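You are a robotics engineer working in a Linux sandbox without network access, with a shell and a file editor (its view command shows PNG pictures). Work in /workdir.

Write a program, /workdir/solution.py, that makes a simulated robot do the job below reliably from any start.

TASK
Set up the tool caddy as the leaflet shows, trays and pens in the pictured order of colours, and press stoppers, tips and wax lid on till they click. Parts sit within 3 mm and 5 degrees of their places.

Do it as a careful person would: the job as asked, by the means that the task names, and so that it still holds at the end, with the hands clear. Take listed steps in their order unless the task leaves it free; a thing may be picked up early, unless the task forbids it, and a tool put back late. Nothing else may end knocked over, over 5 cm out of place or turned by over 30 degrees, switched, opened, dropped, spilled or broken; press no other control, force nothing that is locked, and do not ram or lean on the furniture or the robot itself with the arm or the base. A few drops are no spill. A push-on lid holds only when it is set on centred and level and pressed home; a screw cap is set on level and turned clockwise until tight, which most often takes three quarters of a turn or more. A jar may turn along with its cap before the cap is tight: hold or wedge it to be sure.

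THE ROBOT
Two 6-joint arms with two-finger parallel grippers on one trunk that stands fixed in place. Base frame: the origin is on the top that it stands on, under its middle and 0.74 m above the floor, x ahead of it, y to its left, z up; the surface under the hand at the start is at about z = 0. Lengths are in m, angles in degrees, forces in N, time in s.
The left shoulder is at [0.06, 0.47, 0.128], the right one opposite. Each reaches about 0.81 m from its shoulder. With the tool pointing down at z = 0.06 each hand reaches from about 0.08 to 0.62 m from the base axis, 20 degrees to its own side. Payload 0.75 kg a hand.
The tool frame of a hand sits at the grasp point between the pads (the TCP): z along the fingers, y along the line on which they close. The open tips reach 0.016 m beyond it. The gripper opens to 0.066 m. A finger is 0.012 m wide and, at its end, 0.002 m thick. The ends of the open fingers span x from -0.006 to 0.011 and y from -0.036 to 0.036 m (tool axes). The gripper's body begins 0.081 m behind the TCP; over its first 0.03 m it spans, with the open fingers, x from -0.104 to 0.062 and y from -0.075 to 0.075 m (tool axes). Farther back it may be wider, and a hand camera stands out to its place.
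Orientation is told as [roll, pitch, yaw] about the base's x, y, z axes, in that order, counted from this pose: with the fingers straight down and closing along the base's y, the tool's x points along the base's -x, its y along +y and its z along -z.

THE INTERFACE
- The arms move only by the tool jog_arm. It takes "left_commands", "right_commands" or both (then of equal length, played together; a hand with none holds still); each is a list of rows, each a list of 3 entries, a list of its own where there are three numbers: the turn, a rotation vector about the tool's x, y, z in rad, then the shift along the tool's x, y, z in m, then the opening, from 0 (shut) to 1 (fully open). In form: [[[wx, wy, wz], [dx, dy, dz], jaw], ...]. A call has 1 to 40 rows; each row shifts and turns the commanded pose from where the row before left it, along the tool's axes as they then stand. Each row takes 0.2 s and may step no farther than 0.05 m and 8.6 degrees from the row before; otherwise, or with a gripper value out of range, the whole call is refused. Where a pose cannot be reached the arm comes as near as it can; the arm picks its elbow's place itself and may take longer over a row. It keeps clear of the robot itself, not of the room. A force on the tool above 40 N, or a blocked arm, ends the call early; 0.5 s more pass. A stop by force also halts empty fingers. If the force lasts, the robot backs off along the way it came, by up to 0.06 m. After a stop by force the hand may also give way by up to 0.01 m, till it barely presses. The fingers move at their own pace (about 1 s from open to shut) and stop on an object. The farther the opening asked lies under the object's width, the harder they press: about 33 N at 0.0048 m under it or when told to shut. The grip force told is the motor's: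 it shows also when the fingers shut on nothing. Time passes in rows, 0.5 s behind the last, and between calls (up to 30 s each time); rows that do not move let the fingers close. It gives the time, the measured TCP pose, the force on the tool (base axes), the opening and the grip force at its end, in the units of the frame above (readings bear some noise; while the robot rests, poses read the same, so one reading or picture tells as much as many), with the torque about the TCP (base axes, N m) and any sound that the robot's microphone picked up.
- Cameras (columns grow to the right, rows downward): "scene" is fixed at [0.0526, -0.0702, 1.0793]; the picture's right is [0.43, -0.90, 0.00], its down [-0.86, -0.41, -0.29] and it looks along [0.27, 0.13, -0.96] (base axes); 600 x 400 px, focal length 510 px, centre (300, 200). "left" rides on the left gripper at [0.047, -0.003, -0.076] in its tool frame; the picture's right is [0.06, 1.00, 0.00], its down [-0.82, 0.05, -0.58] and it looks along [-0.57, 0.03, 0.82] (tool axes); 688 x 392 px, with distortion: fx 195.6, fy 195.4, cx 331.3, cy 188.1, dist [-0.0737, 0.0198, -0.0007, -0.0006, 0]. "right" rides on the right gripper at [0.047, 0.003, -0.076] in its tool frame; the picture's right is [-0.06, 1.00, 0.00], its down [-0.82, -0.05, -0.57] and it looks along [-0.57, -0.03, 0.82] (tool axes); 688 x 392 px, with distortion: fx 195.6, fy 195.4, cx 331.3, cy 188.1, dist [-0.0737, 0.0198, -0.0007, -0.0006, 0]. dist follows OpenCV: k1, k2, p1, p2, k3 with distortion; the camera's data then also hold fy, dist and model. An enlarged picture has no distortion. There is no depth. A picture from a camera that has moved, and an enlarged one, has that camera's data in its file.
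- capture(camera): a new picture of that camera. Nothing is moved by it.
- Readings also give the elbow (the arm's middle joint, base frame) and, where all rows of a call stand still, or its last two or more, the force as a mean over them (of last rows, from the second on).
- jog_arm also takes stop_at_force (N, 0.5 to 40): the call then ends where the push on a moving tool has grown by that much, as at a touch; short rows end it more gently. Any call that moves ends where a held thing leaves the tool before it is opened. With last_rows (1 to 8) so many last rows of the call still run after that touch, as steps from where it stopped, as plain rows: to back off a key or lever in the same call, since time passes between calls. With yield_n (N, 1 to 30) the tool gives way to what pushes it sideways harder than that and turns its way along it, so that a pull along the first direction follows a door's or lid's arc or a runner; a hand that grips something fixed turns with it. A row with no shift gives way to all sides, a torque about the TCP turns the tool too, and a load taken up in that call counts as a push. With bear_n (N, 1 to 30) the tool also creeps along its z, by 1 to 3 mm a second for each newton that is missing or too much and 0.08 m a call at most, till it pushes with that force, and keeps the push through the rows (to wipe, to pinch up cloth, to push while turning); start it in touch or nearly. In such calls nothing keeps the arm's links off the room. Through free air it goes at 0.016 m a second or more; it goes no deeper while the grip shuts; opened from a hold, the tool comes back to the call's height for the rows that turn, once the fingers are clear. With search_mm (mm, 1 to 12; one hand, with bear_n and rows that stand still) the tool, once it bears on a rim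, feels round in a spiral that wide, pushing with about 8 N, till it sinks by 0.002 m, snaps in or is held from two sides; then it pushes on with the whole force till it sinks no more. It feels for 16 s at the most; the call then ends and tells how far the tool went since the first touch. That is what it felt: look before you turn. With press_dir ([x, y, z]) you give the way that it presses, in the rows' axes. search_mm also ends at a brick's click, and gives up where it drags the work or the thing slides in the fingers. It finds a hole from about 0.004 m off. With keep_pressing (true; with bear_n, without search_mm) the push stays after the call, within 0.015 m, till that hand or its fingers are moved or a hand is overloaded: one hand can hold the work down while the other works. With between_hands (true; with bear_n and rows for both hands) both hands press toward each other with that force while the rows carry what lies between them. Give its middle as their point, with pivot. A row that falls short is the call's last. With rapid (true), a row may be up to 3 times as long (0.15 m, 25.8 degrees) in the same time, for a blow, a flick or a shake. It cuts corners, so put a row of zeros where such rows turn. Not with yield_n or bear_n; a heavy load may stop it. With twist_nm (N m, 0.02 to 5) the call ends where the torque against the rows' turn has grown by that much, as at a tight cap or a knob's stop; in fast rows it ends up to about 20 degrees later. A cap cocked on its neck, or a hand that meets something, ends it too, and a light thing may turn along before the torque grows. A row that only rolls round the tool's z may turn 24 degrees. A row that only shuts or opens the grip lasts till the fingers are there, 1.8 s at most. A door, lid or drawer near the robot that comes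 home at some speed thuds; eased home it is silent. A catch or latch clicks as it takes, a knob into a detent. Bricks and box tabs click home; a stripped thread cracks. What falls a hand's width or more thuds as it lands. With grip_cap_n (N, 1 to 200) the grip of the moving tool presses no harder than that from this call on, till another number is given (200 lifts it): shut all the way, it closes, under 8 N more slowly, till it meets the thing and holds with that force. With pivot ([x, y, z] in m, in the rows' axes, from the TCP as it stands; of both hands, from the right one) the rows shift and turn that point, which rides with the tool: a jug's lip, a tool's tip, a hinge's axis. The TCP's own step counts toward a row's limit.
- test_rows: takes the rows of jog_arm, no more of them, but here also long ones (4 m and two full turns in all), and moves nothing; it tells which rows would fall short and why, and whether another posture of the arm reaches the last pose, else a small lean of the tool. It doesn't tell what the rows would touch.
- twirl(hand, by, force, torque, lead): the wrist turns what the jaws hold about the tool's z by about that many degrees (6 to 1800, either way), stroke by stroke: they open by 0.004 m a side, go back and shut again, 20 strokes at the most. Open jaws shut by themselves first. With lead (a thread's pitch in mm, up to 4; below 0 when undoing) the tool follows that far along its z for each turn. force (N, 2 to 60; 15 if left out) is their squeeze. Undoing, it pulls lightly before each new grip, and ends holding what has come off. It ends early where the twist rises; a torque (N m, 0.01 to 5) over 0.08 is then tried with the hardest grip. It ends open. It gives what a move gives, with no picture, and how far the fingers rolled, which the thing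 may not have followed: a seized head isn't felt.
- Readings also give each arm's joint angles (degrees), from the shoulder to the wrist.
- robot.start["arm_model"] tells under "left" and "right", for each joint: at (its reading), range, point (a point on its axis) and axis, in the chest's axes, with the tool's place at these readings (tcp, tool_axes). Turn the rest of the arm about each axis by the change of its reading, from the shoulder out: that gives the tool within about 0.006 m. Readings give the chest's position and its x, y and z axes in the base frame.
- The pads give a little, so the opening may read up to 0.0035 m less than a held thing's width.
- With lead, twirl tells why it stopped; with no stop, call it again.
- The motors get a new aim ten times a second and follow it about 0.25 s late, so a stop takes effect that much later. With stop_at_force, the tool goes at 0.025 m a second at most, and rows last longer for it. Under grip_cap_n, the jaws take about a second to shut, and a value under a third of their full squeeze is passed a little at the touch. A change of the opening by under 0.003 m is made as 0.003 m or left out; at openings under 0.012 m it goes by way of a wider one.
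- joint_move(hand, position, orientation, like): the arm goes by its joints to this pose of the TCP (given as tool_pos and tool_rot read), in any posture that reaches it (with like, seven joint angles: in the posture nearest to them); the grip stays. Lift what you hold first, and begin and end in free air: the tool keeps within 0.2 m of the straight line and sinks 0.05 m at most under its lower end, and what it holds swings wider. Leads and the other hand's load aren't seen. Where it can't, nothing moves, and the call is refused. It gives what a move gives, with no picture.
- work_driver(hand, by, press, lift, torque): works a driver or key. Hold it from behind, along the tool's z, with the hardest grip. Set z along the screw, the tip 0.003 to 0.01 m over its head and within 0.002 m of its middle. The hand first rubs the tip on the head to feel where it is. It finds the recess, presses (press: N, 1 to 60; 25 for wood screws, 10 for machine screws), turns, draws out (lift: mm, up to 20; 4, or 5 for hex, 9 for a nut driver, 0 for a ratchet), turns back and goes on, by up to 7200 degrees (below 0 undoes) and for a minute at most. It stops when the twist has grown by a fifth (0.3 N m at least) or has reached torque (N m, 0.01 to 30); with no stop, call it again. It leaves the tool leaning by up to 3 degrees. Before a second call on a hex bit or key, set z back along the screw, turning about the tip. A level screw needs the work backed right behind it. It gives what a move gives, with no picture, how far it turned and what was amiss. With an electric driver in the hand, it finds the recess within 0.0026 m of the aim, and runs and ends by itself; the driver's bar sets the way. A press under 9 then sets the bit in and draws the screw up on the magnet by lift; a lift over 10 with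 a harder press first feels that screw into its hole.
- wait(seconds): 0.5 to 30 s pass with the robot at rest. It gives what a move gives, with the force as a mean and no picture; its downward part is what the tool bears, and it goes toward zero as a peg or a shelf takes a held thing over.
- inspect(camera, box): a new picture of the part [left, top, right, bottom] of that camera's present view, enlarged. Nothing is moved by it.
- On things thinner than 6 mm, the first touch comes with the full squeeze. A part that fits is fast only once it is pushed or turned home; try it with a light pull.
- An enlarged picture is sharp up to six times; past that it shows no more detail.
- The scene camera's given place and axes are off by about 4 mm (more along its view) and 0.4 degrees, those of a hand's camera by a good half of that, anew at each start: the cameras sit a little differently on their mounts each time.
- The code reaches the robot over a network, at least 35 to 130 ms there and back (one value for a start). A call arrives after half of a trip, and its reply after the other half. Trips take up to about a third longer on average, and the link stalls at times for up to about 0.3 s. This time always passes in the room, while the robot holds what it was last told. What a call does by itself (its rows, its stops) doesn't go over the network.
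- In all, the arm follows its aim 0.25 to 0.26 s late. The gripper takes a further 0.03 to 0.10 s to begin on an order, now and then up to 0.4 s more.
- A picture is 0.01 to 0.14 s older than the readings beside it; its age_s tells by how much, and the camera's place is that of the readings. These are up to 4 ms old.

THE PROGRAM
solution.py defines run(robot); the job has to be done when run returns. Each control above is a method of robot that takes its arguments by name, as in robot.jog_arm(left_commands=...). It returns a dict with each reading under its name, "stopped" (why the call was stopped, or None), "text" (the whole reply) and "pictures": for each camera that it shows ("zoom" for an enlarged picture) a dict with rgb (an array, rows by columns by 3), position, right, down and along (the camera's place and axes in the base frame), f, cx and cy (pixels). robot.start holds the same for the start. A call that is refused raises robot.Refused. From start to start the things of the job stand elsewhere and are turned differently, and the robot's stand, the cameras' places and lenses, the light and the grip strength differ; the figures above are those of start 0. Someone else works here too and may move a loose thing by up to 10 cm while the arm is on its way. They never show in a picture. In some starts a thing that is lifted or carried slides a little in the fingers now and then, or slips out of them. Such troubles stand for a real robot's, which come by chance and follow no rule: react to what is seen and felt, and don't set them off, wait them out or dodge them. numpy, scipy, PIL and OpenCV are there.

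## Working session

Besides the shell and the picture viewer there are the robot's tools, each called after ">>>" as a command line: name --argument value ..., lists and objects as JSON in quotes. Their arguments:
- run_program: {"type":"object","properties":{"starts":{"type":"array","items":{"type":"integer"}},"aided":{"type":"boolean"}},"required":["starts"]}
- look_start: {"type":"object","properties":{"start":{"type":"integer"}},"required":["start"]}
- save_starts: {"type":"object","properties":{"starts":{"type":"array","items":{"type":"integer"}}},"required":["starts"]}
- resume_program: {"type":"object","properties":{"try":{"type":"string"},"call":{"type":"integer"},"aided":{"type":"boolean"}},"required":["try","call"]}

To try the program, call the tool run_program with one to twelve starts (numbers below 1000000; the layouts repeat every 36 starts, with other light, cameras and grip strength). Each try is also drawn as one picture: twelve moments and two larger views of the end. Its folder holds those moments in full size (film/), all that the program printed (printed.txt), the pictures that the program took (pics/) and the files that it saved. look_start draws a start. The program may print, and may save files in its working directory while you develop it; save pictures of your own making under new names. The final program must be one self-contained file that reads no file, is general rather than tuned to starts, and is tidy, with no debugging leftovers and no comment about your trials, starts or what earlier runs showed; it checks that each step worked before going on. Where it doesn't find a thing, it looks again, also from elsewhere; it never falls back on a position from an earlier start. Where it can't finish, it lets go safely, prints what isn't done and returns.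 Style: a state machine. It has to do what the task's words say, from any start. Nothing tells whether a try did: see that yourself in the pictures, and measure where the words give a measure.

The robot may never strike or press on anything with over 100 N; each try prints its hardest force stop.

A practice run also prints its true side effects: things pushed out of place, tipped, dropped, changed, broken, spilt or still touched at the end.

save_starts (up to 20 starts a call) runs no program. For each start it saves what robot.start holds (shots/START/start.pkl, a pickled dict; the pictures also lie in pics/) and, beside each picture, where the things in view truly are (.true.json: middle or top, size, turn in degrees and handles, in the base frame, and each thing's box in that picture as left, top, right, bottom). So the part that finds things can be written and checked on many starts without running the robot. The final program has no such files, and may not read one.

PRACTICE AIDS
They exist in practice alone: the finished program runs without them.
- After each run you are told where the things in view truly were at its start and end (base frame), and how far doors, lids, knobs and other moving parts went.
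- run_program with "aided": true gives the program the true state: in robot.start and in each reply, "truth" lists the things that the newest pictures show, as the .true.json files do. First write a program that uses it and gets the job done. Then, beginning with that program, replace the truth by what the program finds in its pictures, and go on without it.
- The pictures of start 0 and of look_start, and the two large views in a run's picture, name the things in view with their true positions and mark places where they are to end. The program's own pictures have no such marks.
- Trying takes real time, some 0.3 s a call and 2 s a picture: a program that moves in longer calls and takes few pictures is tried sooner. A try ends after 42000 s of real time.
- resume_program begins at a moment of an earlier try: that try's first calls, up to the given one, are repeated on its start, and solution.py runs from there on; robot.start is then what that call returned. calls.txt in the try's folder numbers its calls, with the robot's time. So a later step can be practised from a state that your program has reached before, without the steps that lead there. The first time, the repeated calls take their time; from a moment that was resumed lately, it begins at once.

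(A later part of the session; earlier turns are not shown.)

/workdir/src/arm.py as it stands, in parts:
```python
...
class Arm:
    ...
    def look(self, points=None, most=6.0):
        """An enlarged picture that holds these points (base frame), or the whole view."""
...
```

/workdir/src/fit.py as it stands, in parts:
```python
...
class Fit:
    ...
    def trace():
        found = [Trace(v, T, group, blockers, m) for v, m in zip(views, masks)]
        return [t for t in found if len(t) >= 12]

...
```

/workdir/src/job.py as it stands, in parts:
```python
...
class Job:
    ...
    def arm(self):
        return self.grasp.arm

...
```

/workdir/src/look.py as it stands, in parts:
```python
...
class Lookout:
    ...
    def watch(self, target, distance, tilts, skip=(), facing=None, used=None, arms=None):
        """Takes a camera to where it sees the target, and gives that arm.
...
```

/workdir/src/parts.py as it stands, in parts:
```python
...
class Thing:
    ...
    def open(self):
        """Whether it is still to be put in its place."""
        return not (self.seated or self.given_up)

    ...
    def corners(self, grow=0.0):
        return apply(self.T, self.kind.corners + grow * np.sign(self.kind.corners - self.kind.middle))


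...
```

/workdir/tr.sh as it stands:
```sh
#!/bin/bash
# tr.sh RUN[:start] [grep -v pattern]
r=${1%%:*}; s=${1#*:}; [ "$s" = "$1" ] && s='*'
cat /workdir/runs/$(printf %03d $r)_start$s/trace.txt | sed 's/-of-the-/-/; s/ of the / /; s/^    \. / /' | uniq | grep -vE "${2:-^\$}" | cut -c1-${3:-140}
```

```bash
cd /workdir; ./tr.sh 33:7 "settle|examine " 170 | sed -n '/locate tip/,$p' | head -170
```

```text
[460 t=724 cpu=68] locate tip purple pen
 fit 139_examine-tip-purple-pen 0.93 [-0.3 0.3 0.4][-2.8 -4.2 -1.3]
[462 t=726 cpu=68] plan 
 plan right False 14.00 [-0.4 0.0 -0.9] [-0.4 0.0 -0.9]
[462 t=726 cpu=69] pick 
 fit 140_lying-tip-purple-pen 0.93 [0.0 0.3 0.3][-1.2 -2.1 -0.7]
 width 12.90 33.30
 fit 141_held-tip-purple-pen 0.85 [-0.0 0.2 -0.6][5.8 9.8 0.6]
[471 t=738 cpu=69] set_down 
 fit 142_held-tip-purple-pen 0.86 [0.0 0.0 -0.0][0.1 0.8 -0.0]
[477 t=746 cpu=69] choose 
[477 t=746 cpu=69] locate tip purple pen
 fit 143_examine-tip-purple-pen 0.94 [1.8 -0.1 1.2][-0.5 13.9 0.0]
[479 t=747 cpu=70] plan 
 plan left False 14.00 [-0.7 -0.0 -0.7] [0.7 0.0 -0.7]
[479 t=747 cpu=72] pick 
 fit 144_lying-tip-purple-pen 0.86 [-0.2 0.7 -0.5][0.3 1.6 0.1]
 width 12.70 33.10
 fit 145_held-tip-purple-pen 0.84 [-0.2 -0.7 -0.6][-0.4 -0.9 -0.3]
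[490 t=769 cpu=73] set_down 
 fit 146_held-tip-purple-pen 0.83 [0.0 0.0 0.3][-0.6 -0.0 -0.8]
[497 t=782 cpu=73] choose 
[497 t=782 cpu=73] locate tip purple pen
 fit 147_examine-tip-purple-pen 0.85 [-0.3 0.3 0.2][0.2 0.2 -0.0]
[499 t=785 cpu=74] plan 
 plan left True 14.00 [0.0 0.0 -1.0] [0.0 -0.0 -1.0]
[499 t=785 cpu=75] pick 
 fit 148_lying-tip-purple-pen 0.80 [-0.5 0.2 0.3][0.0 -0.4 -0.2]
 width 12.90 33.00
 fit 149_held-tip-purple-pen 0.82 [0.0 -0.2 -0.8][0.3 -0.4 0.5]
[506 t=796 cpu=75] carry 
[507 t=799 cpu=75] align 
 fit 150_held-tip-purple-pen 0.83 [-0.1 -0.2 0.3][-0.4 -0.3 -1.2]
 fit 151_caddy 0.90 [0.4 -0.0 -0.8][0.3 -0.4 0.1]
 fit 152_caddy 0.86 [-0.0 -0.1 0.1][0.1 -0.0 -0.1]
 fit 152_host-purple-pen 0.83 [-0.4 0.1 0.0][-0.6 0.5 0.0]
[510 t=799 cpu=76] insert tip purple pen
 miss [-1.1 -1.1 7.2] [-0.4 0.3 -0.2] force [-0.3 -1.8 6.7]
 miss [-1.7 -1.8 6.3] [-0.6 0.5 -0.4] force [1.0 -2.6 12.0]
[514 t=805 cpu=76] press 
 miss [-1.7 -1.8 6.3] [-0.6 0.5 -0.4] force [1.0 -2.6 12.0]
 miss [-0.6 0.9 5.5] [0.0 0.3 -0.3] force [0.0 -2.2 9.9]
 miss [-0.7 -0.3 5.2] [-0.2 0.3 -0.3] force [0.5 -0.6 11.2]
 miss [-0.4 0.1 4.8] [-0.1 0.2 -0.3] force [1.0 -3.1 18.0]
 miss [-0.8 0.2 4.1] [-0.2 0.4 -0.3] force [0.3 -0.8 18.6]
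 miss [-0.9 0.3 2.1] [0.2 0.2 -0.3] force [0.5 -0.3 17.8]
 >> heard: snap
 miss [0.4 0.2 -0.1] [0.0 0.1 -0.2] force [1.2 -5.3 30.9]
[523 t=818 cpu=76] check tip purple pen
 fit 153_caddy 0.87 [-0.1 -0.1 0.3][-0.3 0.0 0.1]
 fit 153_seated-tip-purple-pen 0.85 [-0.7 0.2 2.1][0.6 0.5 7.1]
[525 t=821 cpu=76] turn 
 fit 154_lying-tip-purple-pen 0.80 [1.3 0.3 0.7][0.2 -0.3 -5.9]
 width 12.90 32.80
[533 t=838 cpu=77] check tip purple pen
 fit 155_caddy 0.85 [-0.3 0.5 -0.0][0.2 -0.1 -0.0]
 fit 155_seated-tip-purple-pen 0.85 [0.5 0.2 1.1][-0.4 0.4 -8.8]
[535 t=841 cpu=77] turn 
 fit 156_lying-tip-purple-pen 0.79 [-0.1 -0.5 1.1][-0.2 0.3 0.5]
 width 12.90 32.80
[547 t=861 cpu=78] check tip purple pen
 fit 157_caddy 0.87 [-0.0 0.1 -0.2][0.0 0.2 0.2]
 fit 157_seated-tip-purple-pen 0.88 [-1.0 0.0 2.4][0.3 0.2 7.0]
[549 t=864 cpu=78] turn 
 fit 158_lying-tip-purple-pen 0.82 [0.6 -0.6 0.7][-0.4 0.4 -3.2]
 width 12.90 33.00
[558 t=875 cpu=79] check tip purple pen
 fit 159_caddy 0.87 [0.2 -0.3 0.3][-0.0 -0.1 -0.0]
 fit 159_seated-tip-purple-pen 0.84 [-0.7 -0.1 1.6][-0.5 0.9 -6.0]
[560 t=878 cpu=79] choose 
[560 t=878 cpu=79] locate tip orange pen
 fit 160_examine-tip-orange-pen 0.89 [0.5 -0.6 0.8][0.7 -1.0 0.1]
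[562 t=881 cpu=80] plan 
 plan left True 14.00 [-0.7 0.0 -0.7] [0.7 -0.0 -0.7]
[562 t=881 cpu=80] pick 
 fit 161_lying-tip-orange-pen 0.85 [-0.7 0.5 -0.2][-1.9 2.7 0.1]
 width 12.90 33.00
 fit 162_held-tip-orange-pen 0.80 [-0.1 -0.3 -0.8][3.0 -3.5 -0.5]
[574 t=899 cpu=81] carry 
[575 t=904 cpu=81] align 
 fit 163_held-tip-orange-pen 0.83 [0.0 -0.0 0.0][-0.0 -0.1 -1.3]
 fit 164_caddy 0.87 [-0.1 -0.1 0.3][0.1 0.1 -0.1]
 fit 165_caddy 0.89 [0.1 -0.1 0.6][0.1 -0.4 0.0]
 fit 165_host-orange-pen 0.84 [2.2 0.4 0.0][0.2 -1.5 -0.0]
[578 t=904 cpu=82] insert tip orange pen
 miss [1.5 -0.2 6.5] [0.1 -0.4 0.0] force [2.2 -1.2 8.6]
 miss [0.9 1.1 5.9] [0.0 -0.4 0.4] force [2.9 -1.4 10.0]
[582 t=910 cpu=82] press 
 miss [0.9 1.1 5.9] [0.0 -0.4 0.4] force [2.9 -1.4 10.0]
 miss [1.7 -0.4 5.5] [-0.1 -0.6 -0.0] force [1.2 -1.8 11.2]
 miss [-1.1 0.6 4.3] [-0.1 0.2 0.3] force [-1.5 2.5 12.8]
 miss [-0.5 0.5 2.2] [-0.0 0.1 0.6] force [3.6 -2.4 19.2]
 >> heard: snap
 miss [-1.5 -0.5 0.0] [0.0 0.4 -0.1] force [-2.0 2.6 17.8]
[589 t=920 cpu=82] check tip orange pen
 fit 166_caddy 0.84 [0.1 0.0 -0.9][-0.2 0.5 -0.1]
 fit 166_seated-tip-orange-pen 0.85 [0.9 1.1 2.6][0.4 -0.5 -3.5]
[591 t=923 cpu=82] turn 
 fit 167_lying-tip-orange-pen 0.72 [-0.2 -0.0 1.0][0.5 -1.5 3.4]
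 width 12.90 33.20
[599 t=934 cpu=82] check tip orange pen
 fit 168_caddy 0.80 [-0.1 0.4 0.5][-0.0 -0.1 0.1]
 fit 168_seated-tip-orange-pen 0.78 [1.0 0.5 0.1][0.7 -1.1 2.7]
 fit 169_caddy 0.84 [0.2 -0.4 -0.7][0.0 0.1 -0.2]
 fit 169_seated-tip-orange-pen 0.83 [1.4 1.6 2.7][0.4 -1.0 2.0]
[603 t=939 cpu=83] choose 
[603 t=939 cpu=83] locate tip teal pen
 fit 170_examine-tip-teal-pen 0.92 [0.1 0.4 0.6][-3.7 -3.2 -1.5]
[606 t=947 cpu=84] plan 
 plan right False 14.00 [-0.0 -0.0 -1.0] [0.0 -0.0 -1.0]
[606 t=947 cpu=84] pick 
 fit 171_lying-tip-teal-pen 0.91 [-0.2 0.1 -0.0][-0.6 -0.4 -0.0]
 width 12.90 33.60
 fit 172_held-tip-teal-pen 0.90 [0.0 0.2 -0.3][2.5 2.3 -0.1]
[613 t=956 cpu=84] set_down 
 fit 173_held-tip-teal-pen 0.88 [0.0 -0.0 0.1][0.1 -0.2 0.3]
[619 t=964 cpu=84] choose 
[619 t=964 cpu=84] locate tip teal pen
 fit 174_examine-tip-teal-pen 0.85 [-2.5 0.0 0.7][0.7 -16.7 -0.1]
[621 t=966 cpu=85] plan 
 plan left False 14.00 [-0.7 -0.0 -0.7] [0.7 -0.0 -0.7]
[621 t=966 cpu=87] pick 
 fit 175_lying-tip-teal-pen 0.87 [0.5 -0.1 0.1][0.1 -0.7 0.1]
 width 12.70 32.70
 fit 176_held-tip-teal-pen 0.78 [-0.2 -0.1 -0.8][-0.0 4.0 -0.0]
[630 t=984 cpu=88] set_down 
 fit 177_held-tip-teal-pen 0.83 [0.1 -0.0 -0.2][-0.4 -0.1 -0.6]
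[636 t=994 cpu=88] choose 
[636 t=994 cpu=88] locate tip teal pen
 fit 178_examine-tip-teal-pen 0.82 [-0.5 -0.3 0.4][-0.4 0.2 1.4]
[638 t=997 cpu=90] plan 
 plan left True 14.00 [0.0 0.0 -1.0] [0.0 0.0 -1.0]
[638 t=997 cpu=90] pick 
 fit 179_lying-tip-teal-pen 0.78 [0.4 0.1 0.3][0.2 -0.4 -1.3]
 width 12.90 33.40
 fit 180_held-tip-teal-pen 0.80 [0.2 0.2 -0.9][0.2 0.1 -0.2]
[645 t=1008 cpu=91] carry 
[646 t=1014 cpu=91] align 
 fit 181_held-tip-teal-pen 0.79 [-0.0 -0.0 0.1][-0.3 0.2 -0.8]
 fit 182_caddy 0.84 [-0.2 0.5 0.7][0.2 0.1 0.2]
 fit 183_caddy 0.82 [-0.1 -0.1 0.1][-0.1 -0.1 -0.0]
 fit 183_host-teal-pen 0.84 [-1.1 -0.3 0.0][-0.3 0.8 0.0]
[649 t=1014 cpu=91] insert tip teal pen
 miss [-0.0 0.1 7.1] [0.2 -0.1 -0.1] force [0.0 -1.6 3.6]
 miss [-0.1 0.8 5.6] [0.4 -0.1 -0.1] force [1.6 -1.4 8.7]
[655 t=1023 cpu=91] press 
 miss [-0.1 0.8 5.6] [0.4 -0.1 -0.1] force [1.6 -1.4 8.7]
 miss [0.5 -1.2 5.0] [-0.0 -0.0 -0.1] force [0.7 0.2 7.2]
 miss [0.2 0.2 4.9] [0.2 -0.0 -0.1] force [-2.8 3.1 8.7]
 miss [-0.1 -0.6 3.5] [0.1 -0.0 0.1] force [0.3 -1.5 16.7]
 miss [0.1 -0.3 3.4] [0.2 -0.0 -0.1] force [-1.9 3.1 16.6]
 miss [0.3 0.0 3.1] [0.2 -0.0 -0.2] force [-0.2 0.2 20.8]
 >> heard: snap
 miss [-0.1 -2.1 -1.4] [-0.2 0.0 -0.2] force [1.0 -0.9 24.1]
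[664 t=1036 cpu=92] check tip teal pen
 fit 184_caddy 0.83 [0.2 -0.2 0.1][-0.3 -0.1 0.0]
 fit 184_seated-tip-teal-pen 0.86 [-0.6 0.0 1.9][1.6 -0.8 4.1]
[666 t=1038 cpu=92] turn 
 fit 185_lying-tip-teal-pen 0.71 [0.7 0.4 0.1][0.8 0.6 -4.2]
 width 12.90 32.70
[674 t=1049 cpu=92] check tip teal pen
 fit 186_caddy 0.80 [0.1 -0.2 0.0][0.1 -0.1 -0.1]
 fit 186_seated-tip-teal-pen 0.81 [-0.3 1.5 2.9][0.1 0.1 -4.1]
[676 t=1051 cpu=92] turn 
 fit 187_lying-tip-teal-pen 0.80 [-0.0 -0.1 0.2][0.7 0.8 -0.1]
 width 12.90 33.60
[684 t=1063 cpu=93] check tip teal pen
 fit 188_caddy 0.81 [-0.2 0.5 -0.1][-0.1 0.0 0.1]
 fit 188_seated-tip-teal-pen 0.85 [-0.4 0.2 1.9][1.7 -0.7 4.9]
[686 t=1066 cpu=93] turn 
```

```bash
cd /workdir; cat fv.py; python fv.py 33:7 153_seated 154 155_seated 157_seated 184_seated 185; cat src/fit.py
```

```text
# fv.py RUN numbers...: sheet of fit overlays
from dev import *
a=sys.argv[1].split(':'); run=sorted(glob.glob(f'/workdir/runs/{int(a[0]):03d}_start{a[1] if len(a)>1 else "*"}'))[0]
files=[f for n in sys.argv[2:] for f in sorted(glob.glob(f'{run}/fits/{int(n.split("_")[0]):03d}_{n.split("_")[1] if "_" in n else ""}*'))]
ims=[cv2.convertScaleAbs(cv2.imread(f)[...,::-1],alpha=1.25) for f in files]
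sheet(ims,'v/a.png',2 if len(ims)<5 else 3,620 if len(ims)<5 else 470); print(ims[0].shape)
(389, 688, 3)
from geom import *

# ------------------------------------------------------ pictures and models

class View:
    """An undistorted picture with its pinhole camera (pose: camera to base)."""

    def __init__(self, picture, camera_pose=None):
        self.rgb = np.ascontiguousarray(picture["rgb"])
        self.height, self.width = self.rgb.shape[:2]
        self.f = float(picture["f"])
        self.centre = np.array([picture["cx"], picture["cy"]], float) - 0.5
        self.pose = camera_of(picture) if camera_pose is None else camera_pose
        self.cache = {}

    def project(self, P):
        C = apply(inv(self.pose), P)
        return self.f * C[..., :2] / np.maximum(C[..., 2:], 1e-4) + self.centre

    def rays(self, uv):
        d = (np.asarray(uv, float) - self.centre) / self.f
        return np.concatenate([d, np.ones(d.shape[:-1] + (1,))], -1) @ self.pose[:3, :3].T

    def on_level(self, uv, z):
        """Where the rays through these pixels meet the level plane at height z."""
        d, eye = self.rays(uv), self.pose[:3, 3]
        return eye + d * ((z - eye[2]) / np.minimum(d[..., 2:], -1e-6))

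    def inside(self, uv, border=0):
        return ((uv[..., 0] >= border) & (uv[..., 0] <= self.width - 1 - border)
                & (uv[..., 1] >= border) & (uv[..., 1] <= self.height - 1 - border))

    def pixels_per_m(self, point):
        return self.f / max(0.02, apply(inv(self.pose), point)[2])

    def smooth(self, sigma):
        """Blurred brightness and two colour differences."""
        if sigma not in self.cache:
            mix = np.array([[0.33, 0.34, 0.33], [0.7, -0.7, 0], [0.4, 0.4, -0.8]], np.float32)
            image = cv2.transform(self.rgb.astype(np.float32), mix)
            self.cache[sigma] = cv2.GaussianBlur(image, (0, 0), sigma)
        return self.cache[sigma]


def camera_of(picture):
    u, _, vt = np.linalg.svd(np.array([picture["right"], picture["down"], picture["along"]]).T)
    return pose(u @ vt, picture["position"])


def sample(image, uv):
    uv = np.asarray(uv, np.float32)
    flat = uv.reshape(-1, 2)
    rows = -(-len(flat) // 1024)
    grid = np.zeros((rows * 1024, 2), np.float32)
    grid[:len(flat)] = flat
    out = cv2.remap(image, grid.reshape(rows, 1024, 2), None, cv2.INTER_LINEAR,
                    borderMode=cv2.BORDER_REPLICATE)
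    return out.reshape((-1,) + image.shape[2:])[:len(flat)].reshape(uv.shape[:-1] + image.shape[2:])


class Shape:
    """A body as its edges (with both face normals) and its triangles."""

    def __init__(self):
        self.edges = np.zeros((0, 4, 3))
        self.weight = np.zeros(0)
        self.outline_only = np.zeros(0, bool)
        self.triangles = np.zeros((0, 3, 3))

    def loft(self, rings, weights=None, sides=1.0, curved=False, ends=(-Z, Z), caps=(True, True)):
        """Adds the surface through rings that run anticlockwise, seen from the last one."""
        rings = np.asarray(rings, float)
        after = np.roll(rings, -1, 1)
        normals = np.cross(after[1:] - rings[:-1], rings[1:] - after[:-1])
        normals /= np.linalg.norm(normals, axis=2, keepdims=True) + 1e-15
        count = rings.shape[1]
        faces = np.concatenate([np.broadcast_to(ends[0], (1, count, 3)), normals,
                                np.broadcast_to(ends[1], (1, count, 3))])
        weights = np.ones(len(rings)) if weights is None else np.asarray(weights, float)
        sides = np.broadcast_to(sides, (len(rings) - 1, count))
        around = np.stack([rings, after, faces[:-1], faces[1:]], 2).reshape(-1, 4, 3)
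        upward = np.stack([rings[:-1], rings[1:], normals, np.roll(normals, 1, 1)], 2).reshape(-1, 4, 3)
        weight = np.r_[np.repeat(weights, count), sides.ravel()]
        outline = np.r_[np.repeat(weights < 0, count), np.full(len(upward), curved) | (sides.ravel() < 0)]
        keep = weight != 0
        self.edges = np.concatenate([self.edges, np.concatenate([around, upward])[keep]])
        self.weight = np.r_[self.weight, np.abs(weight[keep])]
        self.outline_only = np.r_[self.outline_only, outline[keep]]
        coarse = rings[:, ::3] if curved else rings
        after = np.roll(coarse, -1, 1)
        parts = [self.triangles,
                 np.stack([coarse[:-1], after[:-1], after[1:]], 2).reshape(-1, 3, 3),
                 np.stack([coarse[:-1], after[1:], coarse[1:]], 2).reshape(-1, 3, 3)]
        for ring, capped in zip(coarse[[0, -1]], caps):
            if capped:
                parts.append(np.stack([np.broadcast_to(ring[0], ring[2:].shape), ring[1:-1], ring[2:]], 1))
        self.triangles = np.concatenate(parts)
        return self

    def prism(self, outline, low, high, **options):
        return self.loft([level(outline, low), level(outline, high)], **options)

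    def hollow(self, outline, low, high, **options):
        """Adds a pocket that is open at the top."""
        return self.loft([level(outline, low)[::-1], level(outline, high)[::-1]],
                         ends=(Z, Z), caps=(False, False), **options)

    def turned(self, profile, **options):
        """Adds a body of revolution from (radius, height) pairs."""
        return self.loft([level(circle(r), z) for r, z in profile], curved=True, **options)

    @property
    def vertices(self):
        return self.triangles.reshape(-1, 3)

    def points(self, eye, spacing):
        """Points on the edges that face the eye: edge numbers and places along them."""
        a, b, n1, n2 = self.edges.transpose(1, 0, 2)
        sight = eye - (a + b) / 2
        sight /= np.linalg.norm(sight, axis=1, keepdims=True)
        front1, front2 = (n1 * sight).sum(1) > 0, (n2 * sight).sum(1) > 0
        concave = (np.cross(n1, n2) * (b - a)).sum(1) > 1e-9
        seen = np.where(self.outline_only, (front1 ^ front2) & ~concave,
                        np.where(concave, front1 & front2, front1 | front2))
        length = np.linalg.norm(np.cross(b - a, sight), axis=1) * seen
        ends = np.cumsum(length)
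        marks = np.arange(spacing / 2, ends[-1], spacing)
        index = np.searchsorted(ends, marks)
        return index, 1 - (ends[index] - marks) / length[index]

    def at(self, index, share):
        a, b = self.edges[index, 0], self.edges[index, 1]
        return a + share[:, None] * (b - a), (b - a) / np.linalg.norm(b - a, axis=1, keepdims=True)

    def hides(self, P, eye, clear=0.0006):
        """Which of the points (in this shape's frame) the shape hides from the eye."""
        a, b, c = (self.triangles - eye).transpose(1, 0, 2)
        sides = np.stack([np.cross(a, b), np.cross(b, c), np.cross(c, a)])
        volume = (sides[0] * c).sum(1)
        sides = (sides * np.sign(volume)[:, None]).astype(np.float32)
        d = P - eye
        reach = np.linalg.norm(d, axis=1)
        s0, s1, s2 = (d / reach[:, None]).astype(np.float32) @ sides.transpose(0, 2, 1)
        hit = (s0 > 0) & (s1 > 0) & (s2 > 0)
        return (hit & (np.abs(volume) < (s0 + s1 + s2) * (reach[:, None] - clear))).any(1)


def level(outline, z):
    outline = np.asarray(outline, float)
    return np.c_[outline, np.full(len(outline), z)]


def circle(radius, centre=(0, 0), count=48):
    a = np.arange(count) * 2 * math.pi / count
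    return np.c_[np.cos(a), np.sin(a)] * radius + centre


def rectangle(x0, x1, y0, y1):
    return np.array([[x0, y0], [x1, y0], [x1, y1], [x0, y1]], float)


def mirrored(half):
    """A whole outline from its right half, given from front to back."""
    half = np.asarray(half, float)
    return np.vstack([half, half[::-1] * [-1, 1]])


# ------------------------------------------------------------ edge fitting

def cover(view, bodies, grow=0):
    """Mask of the pixels that convex bodies (arrays of corners in the base frame) cover."""
    mask = np.zeros((view.height, view.width), np.uint8)
    for corners in bodies:
        ahead = apply(inv(view.pose), corners)[:, 2] > 0.004
        if ahead.sum() >= 3:
            uv = np.clip(view.project(corners[ahead]), -8000, 8000)
            cv2.fillConvexPoly(mask, cv2.convexHull(np.round(uv).astype(np.int32)), 1)
    return cv2.dilate(mask, np.ones((2 * grow + 1,) * 2, np.uint8)) if grow else mask


class Trace:
    """The visible edge points of posed shapes in one view, and the picture's edges near them."""

    def __init__(self, view, T, group, blockers=(), mask=None, count=320):
        self.view = view
        bodies = [(shape, T @ place) for shape, place in group] + list(blockers)
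        eye = view.pose[:3, 3]
        middle = view.on_level([view.width / 2, view.height / 2], T[2, 3])
        size = max(np.ptp(shape.vertices, axis=0).max() for shape, _ in group)
        near = T[:3, 3] if size < 0.15 or np.linalg.norm(middle - T[:3, 3]) > 0.2 else middle
        self.scale = view.pixels_per_m(near)
        spacing = max(3.0 / self.scale, min(size, view.width / self.scale) / 90)
        found = []
        for number, (shape, place) in enumerate(group):
            index, share = shape.points(apply(inv(T @ place), eye), spacing)
            P, D = shape.at(index, share)
            found.append(np.c_[apply(place, P), D @ place[:3, :3].T, shape.weight[index],
                               np.full(len(P), number), index, share])
        rows = np.vstack(found)
        world = apply(T, rows[:, :3])
        uv = view.project(world)
        keep = view.inside(uv, 3) & (apply(inv(view.pose), world)[:, 2] > 0.02)
        if mask is not None:
            keep &= sample(mask, uv) == 0
        rows = rows[keep]
        rows = rows[np.unique(np.linspace(0, len(rows) - 1, min(len(rows), 2 * count)).astype(int))]
        for shape, place in bodies:
            if len(rows):
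                back = inv(place)
                rows = rows[~shape.hides(apply(back @ T, rows[:, :3]), apply(back, eye))]
        self.P, self.D, self.weight, self.source = rows[:, :3], rows[:, 3:6], rows[:, 6], rows[:, 7:]

    def __len__(self):
        return len(self.P)

    def lines(self, T):
        """Picture positions and unit normals of the points at this pose."""
        uv = self.view.project(apply(T, self.P))
        along = self.view.project(apply(T, self.P + 1e-4 * self.D)) - uv
        along /= np.linalg.norm(along, axis=1, keepdims=True) + 1e-12
        return uv, along[:, ::-1] * [1, -1]

    def search(self, T, radius, most=4):
        """Finds the strongest edges of the picture across each point, within radius pixels."""
        self.uv, self.normal = self.lines(T)
        step = 0.5 if radius <= 8 else 1.0 if radius <= 20 else 2.0
        steps = np.arange(-radius - 2 * step, radius + 2.5 * step, step)
        across = self.uv[:, None] + steps[:, None] * self.normal[:, None]
        along = self.normal[:, None, ::-1] * [1, -1] * (1 + step)
        image = self.view.smooth(0.4 + 0.8 * step)
        profile = sum(sample(image, across + k * along) for k in (-1, 0, 1)) / 3
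        slope = np.linalg.norm(profile[:, 2:] - profile[:, :-2], axis=2) / (2 * step)
        before, here, behind = slope[:, :-2], slope[:, 1:-1], slope[:, 2:]
        contrast = here * (0.6 + 0.8 * step) / (25 + profile[:, 2:-2, 0])
        contrast = np.where((here >= before) & (here > behind), contrast, 0)
        best = np.argsort(-contrast, axis=1)[:, :most]
        pick = lambda a: np.take_along_axis(a, best, 1)
        bend = np.minimum(pick(before) - 2 * pick(here) + pick(behind), -1e-6)
        self.offset = steps[2:-2][best] + step * np.clip((pick(before) - pick(behind)) / (2 * bend), -1, 1)
        self.strength = pick(contrast) ** 2 / (pick(contrast) ** 2 + 0.02 ** 2)

    def match(self, T, sigma):
        """Distance to the likeliest edges, the weight of each point, and the Jacobian."""
        M = inv(self.view.pose) @ T
        C = apply(M, self.P)
        uv = self.view.f * C[:, :2] / C[:, 2:] + self.view.centre
        miss = self.offset - ((uv - self.uv) * self.normal).sum(1, keepdims=True)
        likely = self.strength * np.exp(-0.5 * (miss / sigma) ** 2)
        total = likely.sum(1) + 1e-9
        pull = np.c_[self.normal, -(self.normal * C[:, :2]).sum(1) / C[:, 2]] * (self.view.f / C[:, 2:])
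        pull = pull @ M[:3, :3]
        return ((likely * miss).sum(1) / total, self.weight * total / (total + 0.3),
                np.c_[pull, np.cross(self.P, pull)])

    def best_shift(self, T, radius):
        """The shift in the picture, within radius pixels, that puts most points on edges."""
        step = max(1.0, radius / 12)
        image = self.view.smooth(round(0.4 + 0.6 * step, 1))
        light = (0.6 + 0.6 * step) / (25 + image[..., :1])
        gx = cv2.Sobel(image, -1, 1, 0, ksize=1) * light / 2
        gy = cv2.Sobel(image, -1, 0, 1, ksize=1) * light / 2
        tensor = np.stack([(gx * gx).sum(2), (gx * gy).sum(2), (gy * gy).sum(2)], 2)
        few = slice(None, None, 1 + len(self) // 160)
        uv, n = (a[few] for a in self.lines(T))
        span = np.arange(-radius, radius + step / 2, step)
        shifts = np.stack(np.meshgrid(span, span), -1).reshape(-1, 2)
        t = sample(tensor, uv + shifts[:, None])
        across = t[..., 0] * n[:, 0] ** 2 + 2 * t[..., 1] * n[:, 0] * n[:, 1] + t[..., 2] * n[:, 1] ** 2
        power = np.maximum(across - 3 * (t[..., 0] + t[..., 2] - across), 0)
        score = (power / (power + 0.035 ** 2)) @ self.weight[few]
        return shifts[np.argmax(score * (1 - 0.12 * (shifts ** 2).sum(1) / radius ** 2))]


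def nudged(T, step):
    return T @ pose(rot(step[3:]), step[:3])


def offset_of(T0, T):
    D = inv(T0) @ T
    return np.r_[D[:3, 3], rotvec(D)]


class Fit:
    """A fitted pose, the share of edge points that the picture bears out, and its information."""

    def __init__(self, T, score=0.0, information=None, traces=()):
        self.T, self.score, self.traces = T, score, traces
        self.information = np.zeros((6, 6)) if information is None else information


def fit_pose(views, group, T0, prior, reach, blockers=(), masks=None, slide=0.0):
    """Fits rigidly joined shapes to the edges in the views.

    prior is the 6 x 6 information about the pose (shift, then turn, in its own axes),
    reach how far (m) an edge may lie from its guess, slide how far the whole may.
    """
    masks = masks or [None] * len(views)
    T = T0

    def trace():
        found = [Trace(v, T, group, blockers, m) for v, m in zip(views, masks)]
        return [t for t in found if len(t) >= 12]

    traces = trace()
    if traces and slide:
        first = traces[0]
        shift = first.best_shift(T, max(4.0, slide * first.scale))
        uv, normal = first.lines(T)
        first.search(T, 2)
        J = first.match(T, 1.0)[2]
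        H = J.T @ J / len(J) * 4 + prior + np.diag([0, 0, 0, 1e5, 1e5, 1e5])
        T = nudged(T, np.linalg.solve(H, J.T @ (normal @ shift) / len(J) * 4))
        traces = trace()
    H = np.zeros((6, 6))
    for stage, share in enumerate((1.0, 0.45, 0.0)):
        if stage == 2:
            traces = trace()
        if not traces:
            return Fit(T0)
        radii = [float(np.clip(reach * share * t.scale, 3.0, 40.0)) for t in traces]
        for t, radius in zip(traces, radii):
            t.search(T, radius)
        for narrowing in (0.55, 0.55, 0.45, 0.45, 0.35, 0.3, 0.25, 0.25):
            H, g = np.zeros((6, 6)), np.zeros(6)
            for t, radius in zip(traces, radii):
                sigma = max(0.8, radius * narrowing)
                miss, weight, J = t.match(T, sigma)
                weight = weight * min(1.0, 40 / len(t)) / (0.5 * sigma) ** 2
                H += (J.T * weight) @ J
                g += J.T @ (weight * miss)
            T = nudged(T, np.linalg.solve(H + prior, g - prior @ offset_of(T0, T)))
    weights = [t.match(T, 1.0)[1].sum() * 1.3 / t.weight.sum() for t in traces]
    return Fit(T, float(np.average(weights, weights=[len(t) for t in traces])), H, traces)


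def freed(information, roll):
    """The information about a pose that may also have rolled by so many degrees about its own z."""
    return np.linalg.inv(np.linalg.inv(information) + np.diag([0, 0, 0, 0, 0, (roll * RAD) ** 2]))


def spread(shift, turn, frame=np.eye(4)):
    """Information for a pose of which a frame is known to these shifts (m) and turns (degrees) in its own axes."""
    into = np.kron(np.eye(2), frame[:3, :3].T)
    into[:3, 3:] = frame[:3, :3].T @ np.cross(np.eye(3), frame[:3, 3]).T
    return into.T @ np.diag(1 / np.r_[np.broadcast_to(shift, 3), np.broadcast_to(turn, 3) * RAD] ** 2) @ into
```

View /workdir/v/a.png

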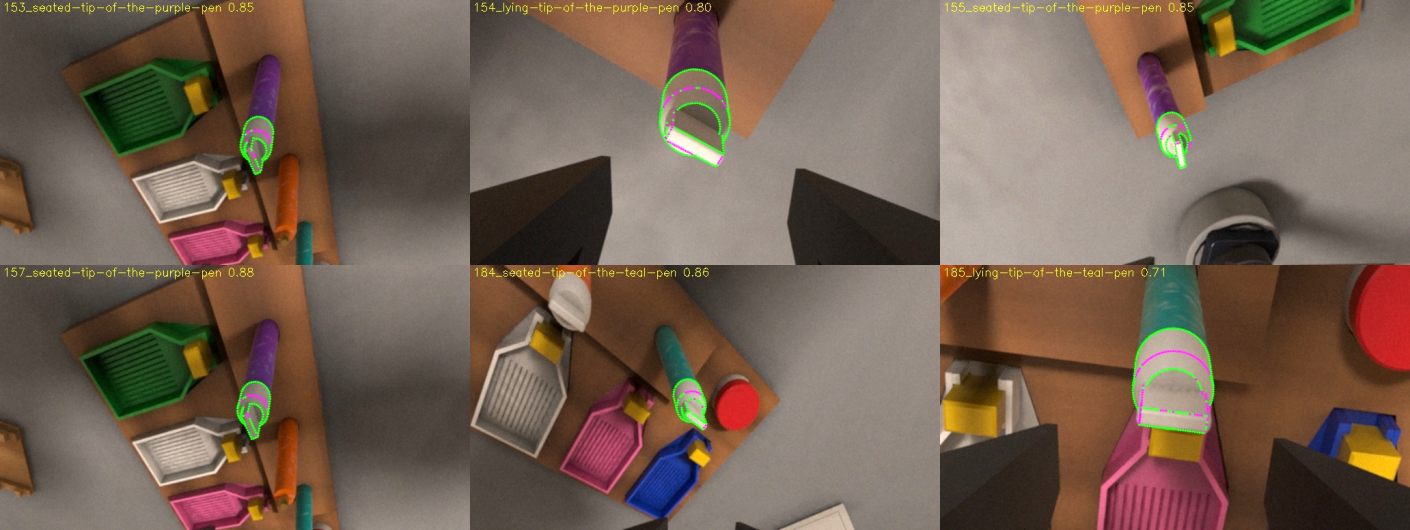

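```bash
cd /workdir; ls runs/033_start7 | head -20; ls runs/033_start7/film | head -20; cat runs/033_start7/printed.txt | tail -5; cat dg.py; for d in runs/03[0123]_start*; do echo -n "$(basename $d): "; grep -E "seated-tip|\] turn|lying-tip.*TURN" $d/trace.txt | sed -E 's/.*seated-tip-of-the-([a-z])[a-z]*-pen ([0-9.]+) \[[^]]*\]\[[^ ]* [^ ]* ([^]]*)\]/\1\3/; s/.*\] turn.*/T/' | tr '\n' ' '; echo; done
```

```text
calls.txt
film
film.png
fits
moves.pkl
pics
printed.txt
solution.py
states
trace.txt
views
00_0s.png
01_39s.png
02_75s.png
03_126s.png
04_191s.png
05_267s.png
06_332s.png
07_461s.png
08_575s.png
09_804s.png
10_945s.png
11_1102s.png
The caddy is set up.
# dg.py RUN[:start]: digest of the notable lines of the traces
import sys,glob,re
a=sys.argv[1].split(':'); low=float(sys.argv[2]) if len(sys.argv)>2 else 0.66
for run in sorted(glob.glob(f'/workdir/runs/{int(a[0]):03d}_start{a[1] if len(a)>1 else "*"}')):
    print('==',run.split('/')[-1]); head=''; shown=None; last=''; who=''
    for l in open(run+'/trace.txt'):
        l=l.rstrip().replace('-of-the-','-').replace(' of the ',' ').replace('    . ',' ')
        if l.startswith('['):
            p=l.split(); st=p[3]; head=f'{p[0][1:]} {st}'
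            if st=='locate': who=' '.join(p[4:])
            if st in('turn','search','replan','release','abandon') or (st,last) in(('align','press'),('plan','check')): print(head,'|',who)
            last=st; continue
        m=re.match(r' fit (\S+) (\S+)',l)
        if 'SETBACK' in l or 'Error' in l or 'no way' in l or (l.startswith(' >>') and 'snap' not in l and 'click' not in l) or (m and (float(m[2])<low or 'slid' in m[1] and max(map(abs,map(float,re.findall(r'-?\d+\.\d',l.split('[',1)[1]))))>3)):
            print(head,l.strip()[:150])
030_start13: p1.7 o2.5 T o0.2 t-0.5 p1.7 o-20.4 t13.4 p1.7 p2.7 
030_start29: p1.9 o1.4 t0.9 p13.3 o30.1 t-10.9 
030_start3: p-0.7 o-5.2 T o-0.3 t-0.9 p0.9 o10.2 t1.9 
030_start4: p1.4 o0.7 t-0.2 p6.3 o-0.8 t-7.2 
030_start5: p0.5 o-1.6 t0.2 p1.9 o4.5 t1.8 p3.9 p-1.6 
030_start6: 
031_start10: p1.0 o-0.5 t1.1 p6.6 o13.5 t-11.5 
031_start11: p32.1 T p0.6 o-0.1 t1.1 p5.0 o3.9 t-0.5 
031_start12: p0.2 o3.6 T o-1.7 t0.5 p12.0 o10.3 t1.7 
031_start14: p0.8 o1.5 t-0.1 p-2.2 o1.5 t-23.7 o1.5 o1.7 
031_start15: 
031_start16: p1.6 o0.7 t0.4 p0.7 o3.1 t15.3 
031_start17: p-3.8 T p3.9 T p-0.4 o0.4 t-2.4 p16.8 o0.4 t-4.6 o-6.7 
031_start18: 
031_start19: p3.8 T p2.0 o0.4 t0.0 p-3.2 o3.9 t19.1 
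031_start20: p-4.6 T p-0.2 o0.7 t0.4 p1.9 o13.5 t12.9 
031_start8: p1.2 o1.4 t5.0 T t0.6 p-1.7 o3.4 t4.3 
031_start9: p0.2 o0.2 t1.1 p5.7 o0.2 t0.0 o13.7 
032_start18: p1.7 o-3.5 T o2.2 t-0.9 p1.7 o17.6 t-0.9 p2.7 t-0.9 t-3.1 
032_start21: p1.7 o0.8 t0.8 p8.6 o0.8 t8.1 o-6.6 
032_start22: p2.9 T p-1.4 o-24.0 T o-0.4 t-0.1 p-5.6 o-9.8 t-12.1 
032_start23: p2.6 T p-2.4 o-0.6 t0.5 p-3.2 o-1.7 t16.1 
032_start24: p0.3 o27.5 T o-1.8 t0.4 p-3.0 o-0.3 t20.6 
032_start25: p0.9 o-0.5 t-0.6 p13.3 o11.2 t-17.5 
032_start26: p2.5 T p-0.6 o-0.4 
032_start27: p0.6 o-0.2 t0.5 p0.6 o-6.5 t0.5 p0.6 t-2.7 p0.1 
032_start28: p1.3 o-0.2 t0.5 p3.2 o-0.2 t13.7 o-0.2 o-1.0 
032_start30: p0.2 o0.7 t0.6 p2.7 o3.9 t4.2 
032_start31: p0.2 o0.6 t1.2 p0.2 o-2.5 t0.6 p2.2 o-0.5 
032_start32: p1.1 o0.8 t-0.0 p23.7 o-4.0 t10.5 
033_start0: p1.2 o0.8 t0.4 p17.9 o4.7 t7.1 o-0.6 
033_start1: p0.3 o-0.6 t0.1 p5.8 o3.4 t-3.8 
033_start2: p2.0 o-0.1 t-0.0 p2.0 o-14.3 t13.0 p2.0 o25.4 t-6.3 p2.2 
033_start26: p2.1 o0.2 t-1.6 p0.2 o0.2 t-22.3 o1.8 o1.1 
033_start33: p0.7 o1.1 t-0.2 p18.9 o10.2 t-0.2 t-1.4 
033_start34: p-0.0 o2.0 t1.3 p0.4 o1.6 t10.2 
033_start35: p2.1 o0.0 t1.1 p14.0 o-12.6 t-6.2 
033_start39: p-1.4 o0.7 t0.3 p1.2 o20.9 t2.8 
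033_start40: p1.3 o0.7 t0.3 p-2.5 o1.2 t11.6 
033_start41: p-1.3 o-0.7 t0.3 p4.4 o3.7 t-2.2 p24.4 p-0.8 
033_start42: p-0.1 o-3.1 T o2.6 T o0.8 t0.2 p6.0 o6.0 t-4.4 
033_start7: p7.1 T p-8.8 T p7.0 T p-6.0 o-3.5 T o2.7 o2.0 t4.1 T t-4.1 T t4.9 T t-2.4 p-2.5 o2.0 t-10.1 o-2.5 t-2.4 o3.0 t-4.8 
```

```bash
cd /workdir; cat rs.py; grep -n "def fit_resting" -A22 src/sight.py; tail -12 runs/033_start7/trace.txt; tail -3 runs/033_start7/calls.txt | cut -c1-200; ls runs/033_start7/states | tail -4; python - <<'EOF'
import json,glob
f=sorted(glob.glob('/workdir/shots/7/pics/*.true.json'))[0]; print(open(f).read()[:600])
EOF
```

```text
# rs.py RUN CALL [stop expression] [exec]: sets up a resume
import sys,glob,json
run=sorted(glob.glob(f'/workdir/runs/{int(sys.argv[1].split(":")[0]):03d}_start{sys.argv[1].split(":")[1] if ":" in sys.argv[1] else "*"}'))[0]
c=sys.argv[2]; name=None
if ':' in c: c,name=c.split(':')
f=sorted(glob.glob(f'{run}/states/{int(c):04d}_{name or "*"}.pk*'))
print(f)
json.dump(dict(resume=f[0],stop=sys.argv[3] if len(sys.argv)>3 else '',exec=sys.argv[4] if len(sys.argv)>4 else '',state=sys.argv[5] if len(sys.argv)>5 else ''),open('/workdir/conf.json','w'))
331:def fit_resting(view, kind, T, reach, mask, blockers=(), height=0.0004):
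332-    """Fits a part that rests at about the height and tilt of T."""
333-    prior = freed(spread([0.01, 0.01, height], [0.5, 0.5, 15], pose(T[:3, :3].T, kind.middle)), 12 * (kind is TIP))
334-    fit = fit_pose([view], kind.group, T, prior, reach, blockers, [mask])
335-    if 0.55 < fit.score < 0.88:
336-        fit = max(fit, fit_pose([view], kind.group, fit.T, prior, 0.001, blockers, [mask], 0.004), key=lambda f: f.score)
337-    return fit
338-
339-
340-def on_its_ground(view, kind, T):
341-    """How well what is seen round a part agrees with its height, from 0 to 1: bare table, or the wood of the pens' rest."""
342-    if kind is PEN:
343-        beside = [apply(T, z * Z) + side * unit(np.cross(T[:3, 2], Z)) for z in np.linspace(0.02, 0.085, 12) for side in (-0.012, 0.012)]
344-        wood = min(1.0, 2 * likeness(sample(balanced(view), view.project(beside)[None]), "wood").mean())
345-        return wood if T[2, 3] > PEN_REST_FLOOR else 1 - wood
346-    corners = cv2.convexHull(view.project(apply(T, kind.hull)).astype(np.float32))[:, 0]
347-    out = corners - corners.mean(0)
348-    ring = corners + out / np.linalg.norm(out, axis=1, keepdims=True) * 0.006 * view.pixels_per_m(T[:3, 3])
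349-    return float((hsv(sample(balanced(view), ring[None]))[1] < 0.25).mean())
350-
351-
352-def outline_guesses(view, kind, rest, patch):
353-    """The poses in one way of resting whose outlines cover a patch best, each with the share covered."""
    . fit 191_seated-teal-pen 0.99 [-0.8 0.8 -2.3][-3.2 -1.4 -0.1]
    . fit 191_seated-tip-of-the-purple-pen 0.96 [-0.4 -0.5 0.3][0.7 1.3 -2.5]
    . fit 191_seated-tip-of-the-orange-pen 0.00 [0.2 0.7 -0.0][-0.0 0.0 2.0]
    . fit 191_seated-tip-of-the-teal-pen 0.91 [0.7 -2.4 1.6][2.1 1.6 -10.1]
    . fit 192_caddy 0.88 [-0.4 0.4 -0.1][-0.0 -0.1 0.1]
    . fit 192_seated-tip-of-the-orange-pen 0.92 [2.1 -2.1 2.0][3.2 -1.4 -2.5]
    . fit 192_seated-tip-of-the-teal-pen 0.00 [-0.5 0.2 -0.0][0.0 -0.0 -2.4]
    . fit 193_caddy 0.82 [0.3 0.6 -0.9][0.0 0.4 0.0]
    . fit 193_seated-tip-of-the-orange-pen 0.88 [0.4 -0.4 1.4][0.9 -0.8 3.0]
    . fit 194_caddy 0.86 [0.3 0.0 0.4][0.3 -0.1 0.1]
    . fit 194_seated-tip-of-the-teal-pen 0.86 [-0.7 -0.3 1.5][0.5 1.1 -4.8]
[705 t=1098 cpu=95] finish 
704 1097.9 s jog_arm
705 1098.0 s inspect
706 1102.5 s jog_arm
0694_check.pkl
0696_choose.pkl
0696_review.pkl
0705_finish.pkl
{"time_s": 0.0, "things": [{"name": "tool caddy", "centre": [0.258, 0.087, 0.017], "size": [0.264, 0.166, 0.034], "yaw": 28.0, "tilt": 0, "foot_top_z": [0.0, 0.034], "box": [108, -44, 294, 145]}, {"name": "spouted tray", "centre": [0.466, 0.097, 0.009], "size": [0.045, 0.092, 0.017], "yaw": -176.0, "tilt": 0, "foot_top_z": [0.0, 0.017]}, {"name": "spouted tray", "centre": [0.369, 0.547, 0.009], "size": [0.045, 0.092, 0.017], "yaw": 93.0, "tilt": 0, "foot_top_z": [0.0, 0.017], "box": [424, 117, 456, 161]}, {"name": "spouted tray", "centre": [0.59, 0.363, 0.009], "size": [0.045, 0.092, 0.017], "
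```

```bash
cd /workdir; cat > exp1.py <<'EOF'
from devrun import *
def go(job):
    out=[]; L=job.lookout; w=job.world
    for k in (-3,-2,-1):
        th=w.things[k]
        for dist,tilts,n in ((0.125,(0,),1),(0.125,(15,),3),(0.125,(30,),3),(0.16,(45,),2)):
            used=[]
            for _ in range(n):
                try: arm=L.watch(th.middle+0.012*Z,dist,tilts,[th],used=used)
                except Setback as e: trace('none',k,dist,tilts); continue
                v=arm.look(th.corners(0.002)); out.append((k,dist,tilts[0],v.number))
    pickle.dump(out,open('exp1.pkl','wb'))
EOF
python rs.py 33:7 705:finish "True" "import exp1; exp1.go(job)"
```

```text
['/workdir/runs/033_start7/states/0705_finish.pkl']
```

>>> resume_program --try "033_start7" --call 705

```text
start 7: the program ran to its end; ended at 1178 s after 55 calls; force stops 0; side effects: none; picture: runs/034_start7/film.png
truly, at the start (base frame, m): tool caddy middle [0.258, 0.087, 0.017], turned 28.0 degrees; spouted tray middle [0.466, 0.097, 0.009], turned -176.0 degrees; spouted tray middle [0.369, 0.547, 0.009], turned 93.0 degrees; spouted tray middle [0.59, 0.363, 0.009], turned 173.0 degrees; spouted tray middle [0.195, 0.327, 0.009], turned 93.0 degrees; resin pen middle [0.283, -0.238, 0.019], turned -101.0 degrees; resin pen middle [0.301, -0.142, 0.019], turned -101.0 degrees; resin pen middle [0.292, -0.191, 0.019], turned -101.0 degrees; wax pot middle [0.464, -0.075, 0.011], turned -80.0 degrees; spout stopper middle [0.395, 0.284, 0.005], turned -49.0 degrees; spout stopper middle [0.456, 0.256, 0.005], turned -161.0 degrees; spout stopper middle [0.489, 0.384, 0.005], turned -138.0 degrees; spout stopper middle [0.335, 0.425, 0.005], turned 22.0 degrees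; placer tip middle [0.477, 0.002, 0.007], turned 58.0 degrees; placer tip middle [0.198, -0.175, 0.007], turned 131.0 degrees; placer tip middle [0.447, -0.163, 0.007], turned 40.0 degrees
truly, at the end (base frame, m): tool caddy middle [0.258, 0.088, 0.017], turned 28.0 degrees; spouted tray middle [0.184, 0.019, 0.021], turned 28.0 degrees; spouted tray middle [0.241, 0.049, 0.021], turned 27.0 degrees; spouted tray middle [0.298, 0.079, 0.021], turned 27.0 degrees; spouted tray middle [0.355, 0.108, 0.021], turned 28.0 degrees; resin pen middle [0.145, 0.094, 0.068], turned -152.0 degrees; resin pen middle [0.2, 0.123, 0.068], turned -129.0 degrees; resin pen middle [0.252, 0.15, 0.068], turned -166.0 degrees; wax pot middle [0.315, 0.184, 0.023], turned -4.0 degrees; spout stopper middle [0.281, 0.112, 0.029], turned -153.0 degrees; spout stopper middle [0.224, 0.082, 0.029], turned -153.0 degrees; spout stopper middle [0.167, 0.052, 0.029], turned -152.0 degrees; spout stopper middle [0.338, 0.141, 0.029], turned -152.0 degrees; placer tip middle [0.145, 0.094, 0.129], turned -158.0 degrees; placer tip middle [0.199, 0.122, 0.129], turned 31.0 degrees; placer tip middle [0.252, 0.15, 0.129], turned 23.0 degrees
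The caddy is set up.
```

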